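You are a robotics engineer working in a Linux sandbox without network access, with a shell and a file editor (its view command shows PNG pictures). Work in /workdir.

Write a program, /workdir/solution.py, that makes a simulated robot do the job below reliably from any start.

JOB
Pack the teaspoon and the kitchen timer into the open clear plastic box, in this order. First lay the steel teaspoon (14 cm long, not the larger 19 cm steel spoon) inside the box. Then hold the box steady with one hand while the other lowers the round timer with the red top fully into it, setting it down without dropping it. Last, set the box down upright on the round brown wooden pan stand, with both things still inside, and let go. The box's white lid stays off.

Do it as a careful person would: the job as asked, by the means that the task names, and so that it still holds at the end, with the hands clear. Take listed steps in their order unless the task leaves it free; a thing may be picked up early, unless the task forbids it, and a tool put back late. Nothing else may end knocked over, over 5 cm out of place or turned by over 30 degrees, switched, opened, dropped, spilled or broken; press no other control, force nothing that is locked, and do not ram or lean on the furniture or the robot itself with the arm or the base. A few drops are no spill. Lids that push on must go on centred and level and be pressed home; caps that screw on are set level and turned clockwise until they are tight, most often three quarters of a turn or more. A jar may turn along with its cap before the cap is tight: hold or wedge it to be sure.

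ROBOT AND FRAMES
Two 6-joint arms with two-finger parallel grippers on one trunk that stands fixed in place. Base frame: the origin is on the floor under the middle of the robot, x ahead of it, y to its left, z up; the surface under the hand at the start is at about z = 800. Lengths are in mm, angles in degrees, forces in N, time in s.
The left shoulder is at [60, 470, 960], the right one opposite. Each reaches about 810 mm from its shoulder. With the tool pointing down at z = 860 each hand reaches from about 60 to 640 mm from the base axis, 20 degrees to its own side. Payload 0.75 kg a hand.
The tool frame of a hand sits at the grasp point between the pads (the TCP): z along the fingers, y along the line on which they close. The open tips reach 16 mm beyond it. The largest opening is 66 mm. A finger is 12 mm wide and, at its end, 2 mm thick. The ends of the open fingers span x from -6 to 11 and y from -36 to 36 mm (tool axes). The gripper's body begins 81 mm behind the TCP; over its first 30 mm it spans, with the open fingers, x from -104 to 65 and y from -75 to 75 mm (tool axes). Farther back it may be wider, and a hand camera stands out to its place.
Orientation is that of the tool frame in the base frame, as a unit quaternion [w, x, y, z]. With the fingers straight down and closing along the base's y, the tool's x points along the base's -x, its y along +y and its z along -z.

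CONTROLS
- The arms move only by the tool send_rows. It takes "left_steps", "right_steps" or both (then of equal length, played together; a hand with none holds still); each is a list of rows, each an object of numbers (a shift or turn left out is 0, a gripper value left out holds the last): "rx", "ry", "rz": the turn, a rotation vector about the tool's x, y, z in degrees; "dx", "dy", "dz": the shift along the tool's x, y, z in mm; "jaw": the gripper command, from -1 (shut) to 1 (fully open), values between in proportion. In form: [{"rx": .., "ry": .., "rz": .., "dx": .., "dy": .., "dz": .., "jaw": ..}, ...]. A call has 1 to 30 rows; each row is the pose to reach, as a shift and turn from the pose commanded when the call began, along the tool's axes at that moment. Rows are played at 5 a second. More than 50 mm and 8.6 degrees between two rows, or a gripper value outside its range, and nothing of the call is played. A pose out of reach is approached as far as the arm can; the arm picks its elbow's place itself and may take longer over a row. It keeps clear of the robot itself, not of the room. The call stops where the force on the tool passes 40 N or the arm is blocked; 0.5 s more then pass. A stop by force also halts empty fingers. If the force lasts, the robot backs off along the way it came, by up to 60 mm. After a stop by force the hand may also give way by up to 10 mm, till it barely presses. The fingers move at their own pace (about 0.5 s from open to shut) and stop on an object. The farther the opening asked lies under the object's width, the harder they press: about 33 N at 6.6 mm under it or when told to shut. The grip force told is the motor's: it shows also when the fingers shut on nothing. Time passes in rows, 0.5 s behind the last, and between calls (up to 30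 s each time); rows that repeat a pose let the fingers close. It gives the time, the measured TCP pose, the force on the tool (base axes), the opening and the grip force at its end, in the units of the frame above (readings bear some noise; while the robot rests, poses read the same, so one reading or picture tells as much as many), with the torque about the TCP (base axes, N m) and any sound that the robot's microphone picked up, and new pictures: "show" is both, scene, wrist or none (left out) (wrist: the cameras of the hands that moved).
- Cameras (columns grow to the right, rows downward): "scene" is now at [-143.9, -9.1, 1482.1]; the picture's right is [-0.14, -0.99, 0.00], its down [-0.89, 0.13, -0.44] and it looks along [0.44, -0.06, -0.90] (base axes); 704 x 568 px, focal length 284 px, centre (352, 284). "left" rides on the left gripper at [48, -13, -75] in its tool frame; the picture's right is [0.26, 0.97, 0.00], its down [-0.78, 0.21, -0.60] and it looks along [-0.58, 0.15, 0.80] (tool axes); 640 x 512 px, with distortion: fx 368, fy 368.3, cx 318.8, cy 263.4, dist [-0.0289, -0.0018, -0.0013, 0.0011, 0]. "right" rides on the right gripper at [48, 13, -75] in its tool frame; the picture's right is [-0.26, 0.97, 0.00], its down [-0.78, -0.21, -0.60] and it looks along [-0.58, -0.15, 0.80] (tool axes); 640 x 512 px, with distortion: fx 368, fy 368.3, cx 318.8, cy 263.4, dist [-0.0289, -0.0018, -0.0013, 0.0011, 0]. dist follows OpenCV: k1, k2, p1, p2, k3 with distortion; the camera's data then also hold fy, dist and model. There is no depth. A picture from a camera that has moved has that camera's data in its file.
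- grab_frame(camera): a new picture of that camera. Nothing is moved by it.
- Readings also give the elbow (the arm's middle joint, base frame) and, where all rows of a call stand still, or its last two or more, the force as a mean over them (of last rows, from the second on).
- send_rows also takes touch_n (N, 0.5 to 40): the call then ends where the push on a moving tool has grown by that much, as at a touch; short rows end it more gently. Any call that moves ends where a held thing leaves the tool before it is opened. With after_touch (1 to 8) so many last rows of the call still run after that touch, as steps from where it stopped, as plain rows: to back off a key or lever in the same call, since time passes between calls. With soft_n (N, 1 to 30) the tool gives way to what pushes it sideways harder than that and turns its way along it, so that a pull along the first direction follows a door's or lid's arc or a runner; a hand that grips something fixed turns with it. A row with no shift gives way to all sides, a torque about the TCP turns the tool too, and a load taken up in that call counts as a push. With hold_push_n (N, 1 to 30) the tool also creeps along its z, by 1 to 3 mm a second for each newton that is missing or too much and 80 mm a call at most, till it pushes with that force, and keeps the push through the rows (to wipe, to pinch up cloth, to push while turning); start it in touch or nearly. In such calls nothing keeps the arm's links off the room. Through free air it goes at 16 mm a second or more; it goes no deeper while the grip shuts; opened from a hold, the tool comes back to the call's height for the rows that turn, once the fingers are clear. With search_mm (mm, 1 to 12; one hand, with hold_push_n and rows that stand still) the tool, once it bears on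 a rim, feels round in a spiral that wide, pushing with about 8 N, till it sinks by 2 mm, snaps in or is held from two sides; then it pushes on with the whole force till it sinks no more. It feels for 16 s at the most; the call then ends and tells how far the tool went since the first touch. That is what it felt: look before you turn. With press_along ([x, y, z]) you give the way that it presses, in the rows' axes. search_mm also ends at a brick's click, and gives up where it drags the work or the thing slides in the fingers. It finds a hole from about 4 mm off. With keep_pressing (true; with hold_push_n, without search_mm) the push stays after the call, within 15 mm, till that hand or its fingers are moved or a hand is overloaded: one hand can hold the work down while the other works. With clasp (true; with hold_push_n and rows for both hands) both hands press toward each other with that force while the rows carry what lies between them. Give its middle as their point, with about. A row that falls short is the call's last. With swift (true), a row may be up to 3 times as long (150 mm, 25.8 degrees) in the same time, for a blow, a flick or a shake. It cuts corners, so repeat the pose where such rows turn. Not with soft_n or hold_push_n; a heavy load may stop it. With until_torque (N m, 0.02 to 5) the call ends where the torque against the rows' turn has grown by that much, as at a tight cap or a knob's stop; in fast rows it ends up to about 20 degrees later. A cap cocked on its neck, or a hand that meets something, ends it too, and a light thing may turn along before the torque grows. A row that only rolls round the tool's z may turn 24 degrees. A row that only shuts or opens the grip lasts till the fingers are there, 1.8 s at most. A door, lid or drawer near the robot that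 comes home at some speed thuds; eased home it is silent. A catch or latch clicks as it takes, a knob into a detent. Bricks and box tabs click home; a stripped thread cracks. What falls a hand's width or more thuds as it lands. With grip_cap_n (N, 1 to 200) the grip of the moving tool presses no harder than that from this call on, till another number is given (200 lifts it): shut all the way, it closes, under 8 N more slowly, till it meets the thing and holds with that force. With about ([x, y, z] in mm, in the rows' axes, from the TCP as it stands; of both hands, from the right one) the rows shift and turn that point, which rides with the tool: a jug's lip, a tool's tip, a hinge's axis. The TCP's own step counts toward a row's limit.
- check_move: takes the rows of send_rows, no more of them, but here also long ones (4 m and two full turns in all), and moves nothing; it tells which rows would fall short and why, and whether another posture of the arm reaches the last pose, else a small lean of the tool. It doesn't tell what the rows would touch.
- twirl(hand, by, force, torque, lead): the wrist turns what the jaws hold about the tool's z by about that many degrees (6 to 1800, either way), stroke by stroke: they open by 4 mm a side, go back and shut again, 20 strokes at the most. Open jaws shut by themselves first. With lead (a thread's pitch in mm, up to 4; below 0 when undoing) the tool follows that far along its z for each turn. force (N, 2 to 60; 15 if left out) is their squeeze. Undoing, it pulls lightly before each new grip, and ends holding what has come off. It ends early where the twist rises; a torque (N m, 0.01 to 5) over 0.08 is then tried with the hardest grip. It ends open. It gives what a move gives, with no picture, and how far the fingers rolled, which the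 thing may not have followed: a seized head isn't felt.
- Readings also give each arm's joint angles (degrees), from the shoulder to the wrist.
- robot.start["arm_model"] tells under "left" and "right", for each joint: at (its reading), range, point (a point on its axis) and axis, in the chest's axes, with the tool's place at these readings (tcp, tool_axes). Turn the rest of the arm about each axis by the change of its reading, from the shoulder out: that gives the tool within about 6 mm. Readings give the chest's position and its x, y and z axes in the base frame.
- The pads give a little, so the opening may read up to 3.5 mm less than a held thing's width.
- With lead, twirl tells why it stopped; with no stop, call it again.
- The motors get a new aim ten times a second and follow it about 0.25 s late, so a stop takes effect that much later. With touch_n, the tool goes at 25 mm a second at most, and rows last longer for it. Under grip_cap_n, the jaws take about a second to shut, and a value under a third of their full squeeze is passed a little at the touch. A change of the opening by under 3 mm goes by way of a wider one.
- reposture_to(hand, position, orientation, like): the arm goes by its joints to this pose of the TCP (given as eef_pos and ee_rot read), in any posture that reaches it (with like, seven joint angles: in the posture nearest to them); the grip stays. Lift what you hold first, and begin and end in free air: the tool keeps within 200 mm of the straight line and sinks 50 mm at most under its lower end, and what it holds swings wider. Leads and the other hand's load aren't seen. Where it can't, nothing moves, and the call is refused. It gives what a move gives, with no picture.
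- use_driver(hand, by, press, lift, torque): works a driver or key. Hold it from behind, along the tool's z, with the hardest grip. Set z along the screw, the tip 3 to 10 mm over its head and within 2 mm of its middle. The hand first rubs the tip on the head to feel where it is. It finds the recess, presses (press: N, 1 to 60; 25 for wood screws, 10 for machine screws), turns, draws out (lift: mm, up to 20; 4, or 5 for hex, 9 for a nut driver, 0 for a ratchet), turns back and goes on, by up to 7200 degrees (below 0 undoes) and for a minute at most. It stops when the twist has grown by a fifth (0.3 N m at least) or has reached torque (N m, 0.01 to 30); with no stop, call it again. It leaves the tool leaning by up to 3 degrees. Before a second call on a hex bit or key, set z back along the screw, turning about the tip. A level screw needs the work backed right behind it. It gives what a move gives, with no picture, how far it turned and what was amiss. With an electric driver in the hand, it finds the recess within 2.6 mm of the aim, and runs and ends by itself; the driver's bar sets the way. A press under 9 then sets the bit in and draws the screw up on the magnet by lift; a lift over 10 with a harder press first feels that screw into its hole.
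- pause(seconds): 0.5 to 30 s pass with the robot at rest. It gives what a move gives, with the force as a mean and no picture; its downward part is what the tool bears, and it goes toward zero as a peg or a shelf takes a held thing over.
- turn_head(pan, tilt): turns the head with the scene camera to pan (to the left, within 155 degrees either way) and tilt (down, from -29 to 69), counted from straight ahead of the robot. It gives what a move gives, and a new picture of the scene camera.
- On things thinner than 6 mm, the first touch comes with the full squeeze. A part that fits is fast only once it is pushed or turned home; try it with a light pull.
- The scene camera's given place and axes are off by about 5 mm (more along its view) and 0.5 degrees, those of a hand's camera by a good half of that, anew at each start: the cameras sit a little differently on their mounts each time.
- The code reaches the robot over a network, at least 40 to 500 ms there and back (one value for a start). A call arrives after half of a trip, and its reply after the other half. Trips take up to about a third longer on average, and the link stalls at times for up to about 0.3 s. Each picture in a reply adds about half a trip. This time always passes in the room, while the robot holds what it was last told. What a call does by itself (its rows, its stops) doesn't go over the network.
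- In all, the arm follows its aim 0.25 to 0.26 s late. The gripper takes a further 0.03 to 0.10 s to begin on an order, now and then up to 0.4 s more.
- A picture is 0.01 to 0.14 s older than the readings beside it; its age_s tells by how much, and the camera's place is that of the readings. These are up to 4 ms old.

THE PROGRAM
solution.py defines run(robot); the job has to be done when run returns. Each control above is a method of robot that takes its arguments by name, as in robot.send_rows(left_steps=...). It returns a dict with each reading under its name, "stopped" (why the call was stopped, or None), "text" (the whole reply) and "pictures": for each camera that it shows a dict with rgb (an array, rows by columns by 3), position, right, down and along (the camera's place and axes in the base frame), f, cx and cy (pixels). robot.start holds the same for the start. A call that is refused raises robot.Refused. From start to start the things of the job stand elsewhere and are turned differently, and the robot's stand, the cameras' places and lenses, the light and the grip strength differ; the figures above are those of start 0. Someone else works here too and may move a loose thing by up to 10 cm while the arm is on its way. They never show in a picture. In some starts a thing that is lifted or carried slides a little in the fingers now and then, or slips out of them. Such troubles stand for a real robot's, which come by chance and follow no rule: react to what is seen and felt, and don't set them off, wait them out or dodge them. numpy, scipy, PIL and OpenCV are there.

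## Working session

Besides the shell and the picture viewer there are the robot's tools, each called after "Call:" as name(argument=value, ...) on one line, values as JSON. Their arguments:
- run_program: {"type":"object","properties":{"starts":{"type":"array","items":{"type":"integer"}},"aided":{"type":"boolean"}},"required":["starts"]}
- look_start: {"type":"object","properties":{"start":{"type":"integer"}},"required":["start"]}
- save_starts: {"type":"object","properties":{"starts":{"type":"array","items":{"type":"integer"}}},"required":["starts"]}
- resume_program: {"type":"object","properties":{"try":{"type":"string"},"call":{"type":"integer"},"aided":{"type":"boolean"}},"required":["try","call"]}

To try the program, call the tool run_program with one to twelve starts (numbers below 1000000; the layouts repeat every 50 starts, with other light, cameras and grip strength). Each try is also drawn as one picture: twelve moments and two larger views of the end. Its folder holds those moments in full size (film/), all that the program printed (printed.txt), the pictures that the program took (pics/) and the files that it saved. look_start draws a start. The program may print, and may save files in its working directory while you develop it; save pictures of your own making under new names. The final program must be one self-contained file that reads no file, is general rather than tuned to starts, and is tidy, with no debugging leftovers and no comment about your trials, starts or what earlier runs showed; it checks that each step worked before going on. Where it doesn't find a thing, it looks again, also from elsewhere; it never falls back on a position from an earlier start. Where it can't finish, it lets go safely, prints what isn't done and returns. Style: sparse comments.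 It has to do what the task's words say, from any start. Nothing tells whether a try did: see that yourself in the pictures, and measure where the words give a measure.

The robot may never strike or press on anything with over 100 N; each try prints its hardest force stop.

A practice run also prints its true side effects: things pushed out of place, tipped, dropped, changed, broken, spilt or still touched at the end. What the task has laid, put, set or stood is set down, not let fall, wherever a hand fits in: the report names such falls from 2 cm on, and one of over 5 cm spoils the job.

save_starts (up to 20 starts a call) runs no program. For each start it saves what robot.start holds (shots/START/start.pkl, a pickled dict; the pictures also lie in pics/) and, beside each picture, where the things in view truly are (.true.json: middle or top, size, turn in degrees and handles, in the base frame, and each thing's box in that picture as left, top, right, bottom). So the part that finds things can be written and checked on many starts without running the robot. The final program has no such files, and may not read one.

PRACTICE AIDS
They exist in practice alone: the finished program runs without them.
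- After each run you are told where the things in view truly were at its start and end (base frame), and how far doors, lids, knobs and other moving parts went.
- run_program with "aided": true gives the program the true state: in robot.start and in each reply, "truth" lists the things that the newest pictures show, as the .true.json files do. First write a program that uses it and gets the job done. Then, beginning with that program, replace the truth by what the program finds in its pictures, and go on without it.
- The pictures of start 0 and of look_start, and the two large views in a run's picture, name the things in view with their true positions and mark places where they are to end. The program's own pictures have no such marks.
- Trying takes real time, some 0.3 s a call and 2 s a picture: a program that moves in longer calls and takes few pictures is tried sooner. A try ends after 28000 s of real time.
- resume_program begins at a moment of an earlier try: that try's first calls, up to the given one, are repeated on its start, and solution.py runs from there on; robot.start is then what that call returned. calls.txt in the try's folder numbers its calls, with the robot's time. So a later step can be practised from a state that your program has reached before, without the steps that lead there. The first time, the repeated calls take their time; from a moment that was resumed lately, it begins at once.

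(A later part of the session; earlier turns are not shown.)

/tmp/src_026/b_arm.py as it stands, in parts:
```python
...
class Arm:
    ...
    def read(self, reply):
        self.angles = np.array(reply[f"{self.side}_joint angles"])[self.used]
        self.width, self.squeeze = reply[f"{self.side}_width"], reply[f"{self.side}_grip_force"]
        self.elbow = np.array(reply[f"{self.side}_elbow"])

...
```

Call:
run_program(starts=[8024,8028,8030,8032,8034,8035,8037,8015,8007,8002,8008,9027])

```text
start 8024: the program ran to its end; ended at 311 s after 154 calls; force stops 0; side effects: none; picture: runs/030_start8024/film.png
truly, at the start (base frame, mm): teaspoon middle [271.0, 158.0, 807.0], turned 11.0 degrees; food box middle [383.0, 46.0, 830.0], turned 164.0 degrees; kitchen timer middle [412.0, -150.0, 817.0], turned -49.0 degrees; wooden pan stand middle [372.0, 322.0, 807.0], turned -83.0 degrees; dial middle [412.0, -150.0, 848.0], turned to 0.0 degrees (shut 0.0, open 355.0); green grape middle [532.0, 293.0, 812.0], turned -24.0 degrees; black grape middle [537.0, 270.0, 812.0], turned -111.0 degrees; green grape middle [549.0, 248.0, 812.0], turned 82.0 degrees; orange segment middle [554.0, 311.0, 811.0], turned 95.0 degrees; black grape middle [566.0, 232.0, 812.0], turned 69.0 degrees; orange segment middle [565.0, 263.0, 812.0], turned 141.0 degrees; green grape middle [589.0, 278.0, 812.0], turned -51.0 degrees; banana slice middle [546.0, 18.0, 818.0], turned -41.0 degrees; banana slice middle [552.0, 97.0, 818.0], turned 30.0 degrees; apple wedge middle [585.0, 325.0, 813.0], turned -82.0 degrees; banana slice middle [546.0, 19.0, 809.0], turned -35.0 degrees
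truly, at the end (base frame, mm): teaspoon middle [367.0, 320.0, 824.0], turned 75.0 degrees; food box middle [369.0, 318.0, 843.0], turned 85.0 degrees; kitchen timer middle [370.0, 294.0, 840.0], turned -48.0 degrees; wooden pan stand middle [372.0, 322.0, 806.0], turned -83.0 degrees; dial middle [374.0, 288.0, 870.0], turned to 0.3 degrees (shut 0.0, open 355.0); lid middle [350.0, 549.0, 813.0], turned -90.0 degrees; green grape middle [532.0, 293.0, 812.0], turned -24.0 degrees; left burner knob middle [529.0, -497.0, 856.0], turned to 0.0 degrees (shut 0.0, open 140.0); black grape middle [537.0, 270.0, 812.0], turned -111.0 degrees; orange segment middle [554.0, 311.0, 811.0], turned 95.0 degrees; green grape middle [549.0, 248.0, 812.0], turned 82.0 degrees; orange segment middle [565.0, 263.0, 812.0], turned 141.0 degrees; kitchen scale tare button middle [534.0, 515.0, 819.0], slid to -0.0 (shut 0.0, open 2.0); apple wedge middle [585.0, 325.0, 813.0], turned -82.0 degrees; green grape middle [590.0, 359.0, 812.0], turned -23.0 degrees; black grape middle [566.0, 232.0, 812.0], turned 69.0 degrees
truly, parts that move: dial turns from 0 (shut) to 355 (open) degrees: 0 at the start, 0 to 0.4 on the way, 0.3 at the end; left burner knob turns from 0 (shut) to 140 (open) degrees: 0 at the start, 0 to 0 on the way, 0 at the end; kitchen scale tare button slides from 0 (shut) to 2 (open) mm: -0 at the start, -0 to -0 on the way, -0 at the end; top drawer slides from 0 (shut) to 665 (open) mm: 0 at the start, 0 to 0 on the way, 0 at the end
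Setback: the timer is not where it was.
The box stands on the pan stand with the teaspoon and the timer in it.

start 8028: the program ran to its end; ended at 197 s after 118 calls; force stops 0; side effects: none; picture: runs/030_start8028/film.png
truly, at the start (base frame, mm): teaspoon middle [332.0, 110.0, 807.0], turned -154.0 degrees; food box middle [361.0, -26.0, 830.0], turned 155.0 degrees; kitchen timer middle [444.0, -203.0, 817.0], turned 179.0 degrees; wooden pan stand middle [381.0, 279.0, 807.0], turned 106.0 degrees; dial middle [444.0, -203.0, 848.0], turned to 0.0 degrees (shut 0.0, open 355.0); black grape middle [537.0, 220.0, 812.0], turned -111.0 degrees; green grape middle [549.0, 198.0, 812.0], turned 82.0 degrees; banana slice middle [552.0, 47.0, 818.0], turned 30.0 degrees; green grape middle [532.0, 243.0, 812.0], turned -24.0 degrees; banana slice middle [542.0, 13.0, 818.0], turned -84.0 degrees; banana slice middle [552.0, 47.0, 809.0], turned 21.0 degrees; black grape middle [566.0, 182.0, 812.0], turned 69.0 degrees; banana slice middle [546.0, -32.0, 818.0], turned -41.0 degrees; banana slice middle [546.0, -31.0, 809.0], turned -35.0 degrees; orange segment middle [565.0, 213.0, 812.0], turned 141.0 degrees; orange segment middle [554.0, 262.0, 811.0], turned 95.0 degrees
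truly, at the end (base frame, mm): teaspoon middle [378.0, 277.0, 824.0], turned 75.0 degrees; food box middle [378.0, 276.0, 843.0], turned 85.0 degrees; kitchen timer middle [380.0, 253.0, 841.0], turned -177.0 degrees; wooden pan stand middle [381.0, 279.0, 806.0], turned 105.0 degrees; dial middle [383.0, 247.0, 871.0], turned to -0.0 degrees (shut 0.0, open 355.0); lid middle [350.0, 499.0, 813.0], turned -90.0 degrees; green grape middle [532.0, 243.0, 812.0], turned -24.0 degrees; orange segment middle [554.0, 262.0, 811.0], turned 95.0 degrees; black grape middle [537.0, 220.0, 812.0], turned -111.0 degrees; left burner knob middle [529.0, -547.0, 856.0], turned to 0.0 degrees (shut 0.0, open 140.0); green grape middle [590.0, 309.0, 812.0], turned -23.0 degrees; green grape middle [549.0, 198.0, 812.0], turned 82.0 degrees; apple wedge middle [584.0, 276.0, 813.0], turned -82.0 degrees; orange segment middle [565.0, 213.0, 812.0], turned 141.0 degrees; round cake mould middle [595.0, -235.0, 829.0], turned -90.0 degrees; green grape middle [589.0, 228.0, 812.0], turned -51.0 degrees
truly, parts that move: dial turns from 0 (shut) to 355 (open) degrees: 0 at the start, 0 to 0 on the way, -0 at the end; left burner knob turns from 0 (shut) to 140 (open) degrees: 0 at the start, 0 to 0 on the way, 0 at the end; top drawer slides from 0 (shut) to 665 (open) mm: 0 at the start, 0 to 0 on the way, 0 at the end
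The box stands on the pan stand with the teaspoon and the timer in it.

start 8030: the program ran to its end; ended at 242 s after 151 calls; force stops 0; side effects: none; picture: runs/030_start8030/film.png
truly, at the start (base frame, mm): teaspoon middle [457.0, 113.0, 807.0], turned 85.0 degrees; food box middle [316.0, 22.0, 830.0], turned -46.0 degrees; kitchen timer middle [438.0, -220.0, 817.0], turned -101.0 degrees; wooden pan stand middle [281.0, 275.0, 807.0], turned 83.0 degrees; dial middle [438.0, -220.0, 848.0], turned to 0.0 degrees (shut 0.0, open 355.0); banana slice middle [552.0, 97.0, 818.0], turned 30.0 degrees; black grape middle [537.0, 270.0, 812.0], turned -111.0 degrees; banana slice middle [542.0, 63.0, 818.0], turned -84.0 degrees; green grape middle [549.0, 248.0, 812.0], turned 82.0 degrees; green grape middle [532.0, 293.0, 812.0], turned -24.0 degrees; banana slice middle [552.0, 97.0, 809.0], turned 21.0 degrees; banana slice middle [543.0, 61.0, 809.0], turned -76.0 degrees; black grape middle [566.0, 232.0, 812.0], turned 69.0 degrees; banana slice middle [546.0, 18.0, 818.0], turned -41.0 degrees; orange segment middle [565.0, 263.0, 812.0], turned 141.0 degrees; banana slice middle [546.0, 19.0, 809.0], turned -35.0 degrees
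truly, at the end (base frame, mm): teaspoon middle [277.0, 276.0, 824.0], turned 71.0 degrees; food box middle [279.0, 274.0, 843.0], turned -97.0 degrees; kitchen timer middle [279.0, 251.0, 841.0], turned -94.0 degrees; wooden pan stand middle [281.0, 275.0, 806.0], turned 83.0 degrees; dial middle [282.0, 244.0, 870.0], turned to -0.0 degrees (shut 0.0, open 355.0); lid middle [350.0, 549.0, 813.0], turned -90.0 degrees; left burner knob middle [529.0, -497.0, 856.0], turned to 0.0 degrees (shut 0.0, open 140.0); green grape middle [532.0, 293.0, 812.0], turned -24.0 degrees; black grape middle [537.0, 270.0, 812.0], turned -111.0 degrees; orange segment middle [554.0, 312.0, 811.0], turned 95.0 degrees; green grape middle [549.0, 248.0, 812.0], turned 82.0 degrees; orange segment middle [565.0, 263.0, 812.0], turned 141.0 degrees; apple wedge middle [584.0, 326.0, 813.0], turned -82.0 degrees; green grape middle [590.0, 359.0, 812.0], turned -23.0 degrees; black grape middle [566.0, 232.0, 812.0], turned 69.0 degrees; green grape middle [589.0, 278.0, 812.0], turned -51.0 degrees
truly, parts that move: dial turns from 0 (shut) to 355 (open) degrees: 0 at the start, 0 to 0.3 on the way, -0 at the end; left burner knob turns from 0 (shut) to 140 (open) degrees: 0 at the start, 0 to 0 on the way, 0 at the end; top drawer slides from 0 (shut) to 665 (open) mm: 0 at the start, 0 to 0 on the way, 0 at the end
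Setback: the timer is not where it was.
The box stands on the pan stand with the teaspoon and the timer in it.

start 8032: the program ran to its end; ended at 195 s after 116 calls; force stops 0; side effects: none; picture: runs/030_start8032/film.png
truly, at the start (base frame, mm): teaspoon middle [337.0, -14.0, 807.0], turned -117.0 degrees; food box middle [454.0, -145.0, 830.0], turned -179.0 degrees; kitchen timer middle [323.0, -331.0, 817.0], turned 142.0 degrees; wooden pan stand middle [395.0, 214.0, 807.0], turned -7.0 degrees; dial middle [323.0, -331.0, 848.0], turned to 0.0 degrees (shut 0.0, open 355.0); banana slice middle [592.0, -37.0, 818.0], turned -84.0 degrees; banana slice middle [602.0, -3.0, 818.0], turned 30.0 degrees; banana slice middle [593.0, -39.0, 809.0], turned -76.0 degrees; banana slice middle [602.0, -4.0, 809.0], turned 21.0 degrees; banana slice middle [596.0, -82.0, 818.0], turned -41.0 degrees; banana slice middle [596.0, -81.0, 809.0], turned -35.0 degrees; black grape middle [587.0, 170.0, 812.0], turned -111.0 degrees; green grape middle [599.0, 148.0, 812.0], turned 82.0 degrees; green grape middle [582.0, 193.0, 812.0], turned -24.0 degrees; banana slice middle [627.0, -57.0, 816.0], turned -34.0 degrees; black grape middle [616.0, 132.0, 812.0], turned 69.0 degrees
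truly, at the end (base frame, mm): teaspoon middle [385.0, 218.0, 824.0], turned 78.0 degrees; food box middle [387.0, 217.0, 843.0], turned -94.0 degrees; kitchen timer middle [388.0, 195.0, 841.0], turned 144.0 degrees; wooden pan stand middle [395.0, 214.0, 806.0], turned -7.0 degrees; dial middle [392.0, 189.0, 871.0], turned to -0.0 degrees (shut 0.0, open 355.0); lid middle [400.0, 449.0, 813.0], turned -90.0 degrees; green grape middle [582.0, 193.0, 812.0], turned -24.0 degrees; orange segment middle [604.0, 211.0, 811.0], turned 95.0 degrees; black grape middle [587.0, 170.0, 812.0], turned -111.0 degrees; round cake mould middle [645.0, -285.0, 829.0], turned -90.0 degrees; left burner knob middle [579.0, -597.0, 856.0], turned to 0.0 degrees (shut 0.0, open 140.0); green grape middle [640.0, 259.0, 812.0], turned -23.0 degrees; apple wedge middle [635.0, 225.0, 813.0], turned -82.0 degrees; green grape middle [599.0, 148.0, 812.0], turned 82.0 degrees; orange segment middle [615.0, 163.0, 812.0], turned 141.0 degrees; green grape middle [639.0, 178.0, 812.0], turned -51.0 degrees
truly, parts that move: dial turns from 0 (shut) to 355 (open) degrees: 0 at the start, 0 to 0.2 on the way, -0 at the end; kitchen scale tare button slides from 0 (shut) to 2 (open) mm: -0 at the start, -0 to -0 on the way, -0 at the end; left burner knob turns from 0 (shut) to 140 (open) degrees: 0 at the start, 0 to 0 on the way, 0 at the end; top drawer slides from 0 (shut) to 665 (open) mm: 0 at the start, 0 to 0 on the way, 0 at the end
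The box stands on the pan stand with the teaspoon and the timer in it.

start 8034: the program ran to its end; ended at 192 s after 126 calls; force stops 0; side effects: none; picture: runs/030_start8034/film.png
truly, at the start (base frame, mm): teaspoon middle [441.0, 26.0, 807.0], turned 143.0 degrees; food box middle [340.0, -117.0, 830.0], turned -26.0 degrees; kitchen timer middle [379.0, -302.0, 817.0], turned 95.0 degrees; wooden pan stand middle [344.0, 269.0, 807.0], turned 5.0 degrees; dial middle [379.0, -302.0, 848.0], turned to 0.0 degrees (shut 0.0, open 355.0); black grape middle [587.0, 170.0, 812.0], turned -111.0 degrees; green grape middle [582.0, 193.0, 812.0], turned -24.0 degrees; green grape middle [599.0, 148.0, 812.0], turned 82.0 degrees; black grape middle [616.0, 132.0, 812.0], turned 69.0 degrees; banana slice middle [602.0, -3.0, 818.0], turned 30.0 degrees; orange segment middle [615.0, 163.0, 812.0], turned 141.0 degrees; orange segment middle [604.0, 211.0, 811.0], turned 95.0 degrees; banana slice middle [592.0, -37.0, 818.0], turned -84.0 degrees; banana slice middle [596.0, -82.0, 818.0], turned -41.0 degrees; banana slice middle [602.0, -4.0, 809.0], turned 21.0 degrees; round cake mould middle [645.0, -285.0, 829.0], turned -90.0 degrees
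truly, at the end (base frame, mm): teaspoon middle [341.0, 265.0, 824.0], turned 70.0 degrees; food box middle [342.0, 263.0, 843.0], turned -98.0 degrees; kitchen timer middle [342.0, 240.0, 841.0], turned 93.0 degrees; wooden pan stand middle [344.0, 269.0, 806.0], turned 5.0 degrees; dial middle [345.0, 234.0, 870.0], turned to 0.0 degrees (shut 0.0, open 355.0); lid middle [400.0, 449.0, 813.0], turned -90.0 degrees; orange segment middle [604.0, 211.0, 811.0], turned 95.0 degrees; round cake mould middle [645.0, -285.0, 829.0], turned -90.0 degrees; left burner knob middle [579.0, -597.0, 856.0], turned to 0.0 degrees (shut 0.0, open 140.0); apple wedge middle [635.0, 225.0, 813.0], turned -82.0 degrees; orange segment middle [615.0, 163.0, 812.0], turned 141.0 degrees; kitchen scale middle [670.0, 470.0, 809.0], turned -90.0 degrees; banana slice middle [596.0, -82.0, 818.0], turned -41.0 degrees; steel plate of wedges and grapes middle [655.0, 190.0, 809.0], turned -90.0 degrees; apple wedge middle [679.0, 222.0, 812.0], turned -74.0 degrees; spoilt banana slice middle [634.0, -110.0, 809.0], turned 96.0 degrees
truly, parts that move: dial turns from 0 (shut) to 355 (open) degrees: 0 at the start, 0 to 0.2 on the way, 0 at the end; kitchen scale tare button slides from 0 (shut) to 2 (open) mm: -0 at the start, -0 to -0 on the way, -0 at the end; left burner knob turns from 0 (shut) to 140 (open) degrees: 0 at the start, 0 to 0 on the way, 0 at the end; top drawer slides from 0 (shut) to 665 (open) mm: 0 at the start, 0 to 0 on the way, 0 at the end; second drawer slides from 0 (shut) to 665 (open) mm: 0 at the start, 0 to 0 on the way, 0 at the end
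The box stands on the pan stand with the teaspoon and the timer in it.

start 8035: the program ran to its end; ended at 201 s after 118 calls; force stops 0; side effects: none; picture: runs/030_start8035/film.png
truly, at the start (base frame, mm): teaspoon middle [447.0, 78.0, 807.0], turned -1.0 degrees; food box middle [392.0, -47.0, 830.0], turned -87.0 degrees; kitchen timer middle [496.0, -194.0, 817.0], turned -78.0 degrees; wooden pan stand middle [433.0, 290.0, 807.0], turned -123.0 degrees; dial middle [496.0, -194.0, 848.0], turned to 0.0 degrees (shut 0.0, open 355.0); black grape middle [587.0, 220.0, 812.0], turned -111.0 degrees; green grape middle [582.0, 243.0, 812.0], turned -24.0 degrees; banana slice middle [596.0, -32.0, 818.0], turned -41.0 degrees; green grape middle [599.0, 198.0, 812.0], turned 82.0 degrees; banana slice middle [596.0, -31.0, 809.0], turned -35.0 degrees; banana slice middle [592.0, 13.0, 818.0], turned -84.0 degrees; black grape middle [616.0, 182.0, 812.0], turned 69.0 degrees; banana slice middle [602.0, 47.0, 818.0], turned 30.0 degrees; orange segment middle [615.0, 213.0, 812.0], turned 141.0 degrees; banana slice middle [593.0, 11.0, 809.0], turned -76.0 degrees; orange segment middle [604.0, 262.0, 811.0], turned 95.0 degrees
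truly, at the end (base frame, mm): teaspoon middle [424.0, 297.0, 824.0], turned 74.0 degrees; food box middle [426.0, 295.0, 843.0], turned -94.0 degrees; kitchen timer middle [426.0, 271.0, 841.0], turned -79.0 degrees; wooden pan stand middle [433.0, 290.0, 806.0], turned -123.0 degrees; dial middle [430.0, 264.0, 870.0], turned to 0.0 degrees (shut 0.0, open 355.0); lid middle [400.0, 499.0, 813.0], turned -90.0 degrees; green grape middle [582.0, 243.0, 812.0], turned -24.0 degrees; left burner knob middle [579.0, -547.0, 856.0], turned to 0.0 degrees (shut 0.0, open 140.0); black grape middle [587.0, 220.0, 812.0], turned -111.0 degrees; orange segment middle [604.0, 262.0, 811.0], turned 95.0 degrees; apple wedge middle [634.0, 276.0, 813.0], turned -82.0 degrees; orange segment middle [615.0, 213.0, 812.0], turned 141.0 degrees; round cake mould middle [645.0, -235.0, 829.0], turned -90.0 degrees; steel plate of wedges and grapes middle [655.0, 240.0, 809.0], turned -90.0 degrees; apple wedge middle [679.0, 273.0, 812.0], turned -74.0 degrees; orange segment middle [656.0, 186.0, 811.0], turned 41.0 degrees
truly, parts that move: dial turns from 0 (shut) to 355 (open) degrees: 0 at the start, 0 to 0.1 on the way, 0 at the end; left burner knob turns from 0 (shut) to 140 (open) degrees: 0 at the start, 0 to 0 on the way, 0 at the end; top drawer slides from 0 (shut) to 665 (open) mm: 0 at the start, 0 to 0 on the way, 0 at the end; kitchen scale tare button slides from 0 (shut) to 2 (open) mm: -0 at the start, -0 to -0 on the way, -0 at the end
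The box stands on the pan stand with the teaspoon and the timer in it.

start 8037: the program ran to its end; ended at 259 s after 142 calls; force stops 0; side effects: none; picture: runs/030_start8037/film.png
truly, at the start (base frame, mm): teaspoon middle [444.0, 50.0, 807.0], turned -11.0 degrees; food box middle [394.0, -66.0, 830.0], turned -26.0 degrees; kitchen timer middle [494.0, -256.0, 817.0], turned 123.0 degrees; wooden pan stand middle [349.0, 249.0, 807.0], turned -122.0 degrees; dial middle [494.0, -256.0, 848.0], turned to 0.0 degrees (shut 0.0, open 355.0); banana slice middle [592.0, 13.0, 818.0], turned -84.0 degrees; banana slice middle [602.0, 47.0, 818.0], turned 30.0 degrees; banana slice middle [602.0, 47.0, 809.0], turned 21.0 degrees; banana slice middle [593.0, 11.0, 809.0], turned -76.0 degrees; black grape middle [587.0, 220.0, 812.0], turned -111.0 degrees; green grape middle [599.0, 198.0, 812.0], turned 82.0 degrees; green grape middle [582.0, 243.0, 812.0], turned -24.0 degrees; banana slice middle [596.0, -32.0, 818.0], turned -41.0 degrees; black grape middle [616.0, 182.0, 812.0], turned 69.0 degrees; banana slice middle [596.0, -31.0, 809.0], turned -35.0 degrees; orange segment middle [615.0, 213.0, 812.0], turned 141.0 degrees
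truly, at the end (base frame, mm): teaspoon middle [346.0, 251.0, 824.0], turned 60.0 degrees; food box middle [346.0, 249.0, 843.0], turned -109.0 degrees; kitchen timer middle [341.0, 226.0, 841.0], turned 108.0 degrees; wooden pan stand middle [349.0, 249.0, 806.0], turned -123.0 degrees; dial middle [342.0, 219.0, 871.0], turned to 0.0 degrees (shut 0.0, open 355.0); lid middle [400.0, 499.0, 813.0], turned -90.0 degrees; green grape middle [582.0, 243.0, 812.0], turned -24.0 degrees; black grape middle [587.0, 220.0, 812.0], turned -111.0 degrees; orange segment middle [604.0, 262.0, 811.0], turned 95.0 degrees; left burner knob middle [579.0, -547.0, 856.0], turned to 0.0 degrees (shut 0.0, open 140.0); green grape middle [599.0, 198.0, 812.0], turned 82.0 degrees; green grape middle [640.0, 309.0, 812.0], turned -23.0 degrees; apple wedge middle [634.0, 276.0, 813.0], turned -82.0 degrees; orange segment middle [615.0, 213.0, 812.0], turned 141.0 degrees; round cake mould middle [645.0, -235.0, 829.0], turned -90.0 degrees; black grape middle [616.0, 182.0, 812.0], turned 69.0 degrees
truly, parts that move: dial turns from 0 (shut) to 355 (open) degrees: 0 at the start, 0 to 0.1 on the way, 0 at the end; left burner knob turns from 0 (shut) to 140 (open) degrees: 0 at the start, 0 to 0 on the way, 0 at the end; top drawer slides from 0 (shut) to 665 (open) mm: 0 at the start, 0 to 0 on the way, 0 at the end
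Setback: the box is not where it was.
The box stands on the pan stand with the teaspoon and the timer in it.

start 8015: the program ran to its end; ended at 157 s after 97 calls; force stops 0; side effects: none; picture: runs/030_start8015/film.png
truly, at the start (base frame, mm): teaspoon middle [385.0, 180.0, 807.0], turned 173.0 degrees; food box middle [353.0, 22.0, 830.0], turned 99.0 degrees; kitchen timer middle [325.0, -175.0, 817.0], turned 68.0 degrees; wooden pan stand middle [376.0, 326.0, 807.0], turned -12.0 degrees; dial middle [325.0, -175.0, 848.0], turned to 0.0 degrees (shut 0.0, open 355.0); banana slice middle [546.0, 18.0, 818.0], turned -41.0 degrees; banana slice middle [546.0, 19.0, 809.0], turned -35.0 degrees; banana slice middle [542.0, 63.0, 818.0], turned -84.0 degrees; banana slice middle [543.0, 61.0, 809.0], turned -76.0 degrees; banana slice middle [552.0, 97.0, 818.0], turned 30.0 degrees; spoilt banana slice middle [584.0, -10.0, 809.0], turned 96.0 degrees; banana slice middle [577.0, 43.0, 816.0], turned -34.0 degrees; banana slice middle [573.0, 45.0, 808.0], turned -27.0 degrees; banana slice middle [552.0, 96.0, 809.0], turned 21.0 degrees; mango cube middle [604.0, 13.0, 825.0], turned -153.0 degrees; mango cube middle [604.0, 11.0, 812.0], turned -151.0 degrees
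truly, at the end (base frame, mm): teaspoon middle [364.0, 321.0, 824.0], turned 86.0 degrees; food box middle [368.0, 321.0, 843.0], turned 95.0 degrees; kitchen timer middle [371.0, 295.0, 840.0], turned 71.0 degrees; wooden pan stand middle [376.0, 326.0, 806.0], turned -12.0 degrees; dial middle [376.0, 290.0, 870.0], turned to 0.1 degrees (shut 0.0, open 355.0); lid middle [350.0, 549.0, 813.0], turned -90.0 degrees; left burner knob middle [529.0, -497.0, 856.0], turned to 0.0 degrees (shut 0.0, open 140.0); orange segment middle [554.0, 311.0, 811.0], turned 95.0 degrees; orange segment middle [565.0, 263.0, 812.0], turned 141.0 degrees; apple wedge middle [585.0, 325.0, 813.0], turned -82.0 degrees; green grape middle [589.0, 278.0, 812.0], turned -51.0 degrees; steel plate of wedges and grapes middle [605.0, 290.0, 809.0], turned -90.0 degrees; orange segment middle [606.0, 236.0, 811.0], turned 41.0 degrees; apple wedge middle [629.0, 322.0, 812.0], turned -74.0 degrees; round cake mould middle [595.0, -185.0, 829.0], turned -90.0 degrees; apple wedge middle [630.0, 265.0, 814.0], turned 163.0 degrees
truly, parts that move: dial turns from 0 (shut) to 355 (open) degrees: 0 at the start, 0 to 0.3 on the way, 0.1 at the end; left burner knob turns from 0 (shut) to 140 (open) degrees: 0 at the start, 0 to 0 on the way, 0 at the end; top drawer slides from 0 (shut) to 665 (open) mm: 0 at the start, 0 to 0 on the way, 0 at the end
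The box stands on the pan stand with the teaspoon and the timer in it.

start 8007: the program ran to its end; ended at 221 s after 118 calls; force stops 0; side effects: none; picture: runs/030_start8007/film.png
truly, at the start (base frame, mm): teaspoon middle [470.0, 97.0, 807.0], turned 87.0 degrees; food box middle [382.0, -133.0, 830.0], turned -119.0 degrees; kitchen timer middle [354.0, -279.0, 817.0], turned 177.0 degrees; wooden pan stand middle [338.0, 310.0, 807.0], turned 70.0 degrees; dial middle [354.0, -279.0, 848.0], turned to 0.0 degrees (shut 0.0, open 355.0); black grape middle [537.0, 220.0, 812.0], turned -111.0 degrees; banana slice middle [552.0, 47.0, 818.0], turned 30.0 degrees; green grape middle [549.0, 198.0, 812.0], turned 82.0 degrees; green grape middle [532.0, 243.0, 812.0], turned -24.0 degrees; banana slice middle [542.0, 13.0, 818.0], turned -84.0 degrees; banana slice middle [552.0, 47.0, 809.0], turned 21.0 degrees; black grape middle [566.0, 182.0, 812.0], turned 69.0 degrees; banana slice middle [543.0, 11.0, 809.0], turned -76.0 degrees; orange segment middle [565.0, 213.0, 812.0], turned 141.0 degrees; round cake mould middle [595.0, -235.0, 829.0], turned -90.0 degrees; banana slice middle [546.0, -32.0, 818.0], turned -41.0 degrees
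truly, at the end (base frame, mm): teaspoon middle [338.0, 303.0, 824.0], turned 73.0 degrees; food box middle [339.0, 301.0, 843.0], turned -95.0 degrees; kitchen timer middle [339.0, 277.0, 841.0], turned 173.0 degrees; wooden pan stand middle [338.0, 310.0, 806.0], turned 70.0 degrees; dial middle [343.0, 271.0, 870.0], turned to 0.0 degrees (shut 0.0, open 355.0); lid middle [350.0, 499.0, 813.0], turned -90.0 degrees; orange segment middle [554.0, 262.0, 811.0], turned 95.0 degrees; left burner knob middle [529.0, -547.0, 856.0], turned to 0.0 degrees (shut 0.0, open 140.0); apple wedge middle [584.0, 276.0, 813.0], turned -82.0 degrees; orange segment middle [565.0, 213.0, 812.0], turned 141.0 degrees; round cake mould middle [595.0, -235.0, 829.0], turned -90.0 degrees; steel plate of wedges and grapes middle [605.0, 240.0, 809.0], turned -90.0 degrees; apple wedge middle [629.0, 273.0, 812.0], turned -74.0 degrees; orange segment middle [606.0, 186.0, 811.0], turned 41.0 degrees; apple wedge middle [630.0, 215.0, 814.0], turned 163.0 degrees; kitchen scale middle [620.0, 520.0, 809.0], turned -90.0 degrees
truly, parts that move: dial turns from 0 (shut) to 355 (open) degrees: 0 at the start, 0 to 0.4 on the way, 0 at the end; left burner knob turns from 0 (shut) to 140 (open) degrees: 0 at the start, 0 to 0 on the way, 0 at the end; top drawer slides from 0 (shut) to 665 (open) mm: 0 at the start, 0 to 0 on the way, 0 at the end
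The box stands on the pan stand with the teaspoon and the timer in it.

start 8002: the program ran to its end; ended at 189 s after 118 calls; force stops 0; side effects: none; picture: runs/030_start8002/film.png
truly, at the start (base frame, mm): teaspoon middle [337.0, 105.0, 807.0], turned -175.0 degrees; food box middle [378.0, -103.0, 830.0], turned 170.0 degrees; kitchen timer middle [350.0, -303.0, 817.0], turned -92.0 degrees; wooden pan stand middle [331.0, 301.0, 807.0], turned 158.0 degrees; dial middle [350.0, -303.0, 848.0], turned to 0.0 degrees (shut 0.0, open 355.0); banana slice middle [552.0, 47.0, 818.0], turned 30.0 degrees; banana slice middle [542.0, 13.0, 818.0], turned -84.0 degrees; banana slice middle [552.0, 46.0, 809.0], turned 21.0 degrees; banana slice middle [543.0, 11.0, 809.0], turned -76.0 degrees; black grape middle [537.0, 220.0, 812.0], turned -111.0 degrees; green grape middle [549.0, 198.0, 812.0], turned 82.0 degrees; green grape middle [532.0, 243.0, 812.0], turned -24.0 degrees; black grape middle [566.0, 182.0, 812.0], turned 69.0 degrees; banana slice middle [546.0, -32.0, 818.0], turned -41.0 degrees; orange segment middle [565.0, 213.0, 812.0], turned 141.0 degrees; banana slice middle [577.0, -7.0, 816.0], turned -34.0 degrees
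truly, at the end (base frame, mm): teaspoon middle [329.0, 298.0, 824.0], turned 73.0 degrees; food box middle [330.0, 296.0, 843.0], turned 85.0 degrees; kitchen timer middle [330.0, 273.0, 841.0], turned -91.0 degrees; wooden pan stand middle [331.0, 301.0, 806.0], turned 158.0 degrees; dial middle [334.0, 267.0, 870.0], turned to -0.0 degrees (shut 0.0, open 355.0); lid middle [350.0, 499.0, 813.0], turned -90.0 degrees; green grape middle [532.0, 243.0, 812.0], turned -24.0 degrees; orange segment middle [554.0, 261.0, 811.0], turned 95.0 degrees; black grape middle [537.0, 220.0, 812.0], turned -111.0 degrees; left burner knob middle [529.0, -547.0, 856.0], turned to 0.0 degrees (shut 0.0, open 140.0); green grape middle [590.0, 309.0, 812.0], turned -23.0 degrees; green grape middle [549.0, 198.0, 812.0], turned 82.0 degrees; apple wedge middle [585.0, 275.0, 813.0], turned -82.0 degrees; orange segment middle [565.0, 213.0, 812.0], turned 141.0 degrees; green grape middle [589.0, 228.0, 812.0], turned -51.0 degrees; round cake mould middle [595.0, -235.0, 829.0], turned -90.0 degrees
truly, parts that move: dial turns from 0 (shut) to 355 (open) degrees: 0 at the start, 0 to 0.2 on the way, -0 at the end; kitchen scale tare button slides from 0 (shut) to 2 (open) mm: -0 at the start, -0 to -0 on the way, -0 at the end; left burner knob turns from 0 (shut) to 140 (open) degrees: 0 at the start, 0 to 0 on the way, 0 at the end; top drawer slides from 0 (shut) to 665 (open) mm: 0 at the start, 0 to 0 on the way, 0 at the end
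The box stands on the pan stand with the teaspoon and the timer in it.

start 8008: the program ran to its end; ended at 211 s after 134 calls; force stops 0; side effects: none; picture: runs/030_start8008/film.png
truly, at the start (base frame, mm): teaspoon middle [420.0, 90.0, 807.0], turned 0.0 degrees; food box middle [391.0, -39.0, 830.0], turned -120.0 degrees; kitchen timer middle [314.0, -268.0, 817.0], turned -148.0 degrees; wooden pan stand middle [384.0, 238.0, 807.0], turned 157.0 degrees; dial middle [314.0, -268.0, 848.0], turned to 0.0 degrees (shut 0.0, open 355.0); black grape middle [587.0, 220.0, 812.0], turned -111.0 degrees; green grape middle [582.0, 243.0, 812.0], turned -24.0 degrees; green grape middle [599.0, 198.0, 812.0], turned 82.0 degrees; banana slice middle [602.0, 47.0, 818.0], turned 30.0 degrees; banana slice middle [592.0, 13.0, 818.0], turned -84.0 degrees; banana slice middle [602.0, 47.0, 809.0], turned 21.0 degrees; black grape middle [616.0, 182.0, 812.0], turned 69.0 degrees; banana slice middle [593.0, 11.0, 809.0], turned -76.0 degrees; orange segment middle [615.0, 213.0, 812.0], turned 141.0 degrees; orange segment middle [604.0, 262.0, 811.0], turned 95.0 degrees; banana slice middle [596.0, -32.0, 818.0], turned -41.0 degrees
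truly, at the end (base frame, mm): teaspoon middle [375.0, 236.0, 824.0], turned 72.0 degrees; food box middle [377.0, 234.0, 843.0], turned -95.0 degrees; kitchen timer middle [378.0, 206.0, 840.0], turned -149.0 degrees; wooden pan stand middle [384.0, 238.0, 806.0], turned 157.0 degrees; dial middle [380.0, 200.0, 870.0], turned to 0.0 degrees (shut 0.0, open 355.0); lid middle [400.0, 499.0, 813.0], turned -90.0 degrees; green grape middle [582.0, 243.0, 812.0], turned -24.0 degrees; black grape middle [587.0, 220.0, 812.0], turned -111.0 degrees; orange segment middle [604.0, 262.0, 811.0], turned 95.0 degrees; left burner knob middle [579.0, -547.0, 856.0], turned to 0.0 degrees (shut 0.0, open 140.0); apple wedge middle [634.0, 276.0, 813.0], turned -82.0 degrees; orange segment middle [615.0, 213.0, 812.0], turned 141.0 degrees; black grape middle [616.0, 182.0, 812.0], turned 69.0 degrees; round cake mould middle [645.0, -235.0, 829.0], turned -90.0 degrees; steel plate of wedges and grapes middle [655.0, 240.0, 809.0], turned -90.0 degrees; apple wedge middle [679.0, 273.0, 812.0], turned -74.0 degrees
truly, parts that move: dial turns from 0 (shut) to 355 (open) degrees: 0 at the start, 0 to 0.3 on the way, 0 at the end; kitchen scale tare button slides from 0 (shut) to 2 (open) mm: -0 at the start, -0 to -0 on the way, -0 at the end; left burner knob turns from 0 (shut) to 140 (open) degrees: 0 at the start, 0 to 0 on the way, 0 at the end; top drawer slides from 0 (shut) to 665 (open) mm: 0 at the start, 0 to 0 on the way, 0 at the end
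Setback: the teaspoon is not where it was.
The box stands on the pan stand with the teaspoon and the timer in it.

start 9027: the program ran to its end; ended at 191 s after 120 calls; force stops 0; side effects: none; picture: runs/030_start9027/film.png
truly, at the start (base frame, mm): teaspoon middle [356.0, 77.0, 807.0], turned -152.0 degrees; food box middle [391.0, -87.0, 830.0], turned -48.0 degrees; kitchen timer middle [412.0, -290.0, 817.0], turned -144.0 degrees; wooden pan stand middle [336.0, 220.0, 807.0], turned 179.0 degrees; dial middle [412.0, -290.0, 848.0], turned to 0.0 degrees (shut 0.0, open 355.0); black grape middle [587.0, 220.0, 812.0], turned -111.0 degrees; banana slice middle [602.0, 47.0, 818.0], turned 30.0 degrees; green grape middle [582.0, 243.0, 812.0], turned -24.0 degrees; green grape middle [599.0, 198.0, 812.0], turned 82.0 degrees; banana slice middle [592.0, 13.0, 818.0], turned -84.0 degrees; banana slice middle [602.0, 46.0, 809.0], turned 21.0 degrees; banana slice middle [593.0, 11.0, 809.0], turned -76.0 degrees; black grape middle [616.0, 182.0, 812.0], turned 69.0 degrees; orange segment middle [615.0, 213.0, 812.0], turned 141.0 degrees; banana slice middle [596.0, -32.0, 818.0], turned -41.0 degrees; orange segment middle [604.0, 261.0, 811.0], turned 95.0 degrees
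truly, at the end (base frame, mm): teaspoon middle [329.0, 217.0, 824.0], turned 77.0 degrees; food box middle [331.0, 215.0, 843.0], turned -93.0 degrees; kitchen timer middle [333.0, 192.0, 841.0], turned -147.0 degrees; wooden pan stand middle [336.0, 220.0, 806.0], turned 179.0 degrees; dial middle [336.0, 186.0, 871.0], turned to 0.2 degrees (shut 0.0, open 355.0); lid middle [400.0, 499.0, 813.0], turned -90.0 degrees; green grape middle [582.0, 243.0, 812.0], turned -24.0 degrees; black grape middle [587.0, 220.0, 812.0], turned -111.0 degrees; orange segment middle [604.0, 261.0, 811.0], turned 95.0 degrees; left burner knob middle [579.0, -547.0, 856.0], turned to 0.0 degrees (shut 0.0, open 140.0); green grape middle [599.0, 198.0, 812.0], turned 82.0 degrees; green grape middle [640.0, 309.0, 812.0], turned -23.0 degrees; apple wedge middle [635.0, 275.0, 813.0], turned -82.0 degrees; orange segment middle [615.0, 213.0, 812.0], turned 141.0 degrees; black grape middle [616.0, 182.0, 812.0], turned 69.0 degrees; green grape middle [639.0, 228.0, 812.0], turned -51.0 degrees
truly, parts that move: dial turns from 0 (shut) to 355 (open) degrees: 0 at the start, 0 to 0.4 on the way, 0.2 at the end; kitchen scale tare button slides from 0 (shut) to 2 (open) mm: -0 at the start, -0 to -0 on the way, -0 at the end; left burner knob turns from 0 (shut) to 140 (open) degrees: 0 at the start, 0 to 0 on the way, 0 at the end; top drawer slides from 0 (shut) to 665 (open) mm: 0 at the start, 0 to 0 on the way, 0 at the end
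The box stands on the pan stand with the teaspoon and the timer in it.
```

```bash
cd /workdir; cat src/a_see.py src/b_arm.py src/c_job.py > solution.py; awk 'length>120{print FILENAME": "FNR}' solution.py; grep -n "truth\|open(\|pickle\|dbg\|imwrite" solution.py | head; python3 - <<'E'
import ast,re
s=open('/workdir/solution.py').read(); t=ast.parse(s)
names=set()
for n in ast.walk(t):
    if isinstance(n,(ast.FunctionDef,ast.ClassDef)): names.add(n.name)
    if isinstance(n,ast.Name) and isinstance(n.ctx,ast.Store): names.add(n.id)
    if isinstance(n,ast.alias): names.add(n.asname or n.name)
print('unused',[n for n in names if len(re.findall(r'\b%s\b'%n,s))<2])
E
wc -l solution.py; md5sum solution.py
```

```text
unused ['run']
1342 solution.py
c6ae7574cc90460246c7b909f9929a6c  solution.py
```

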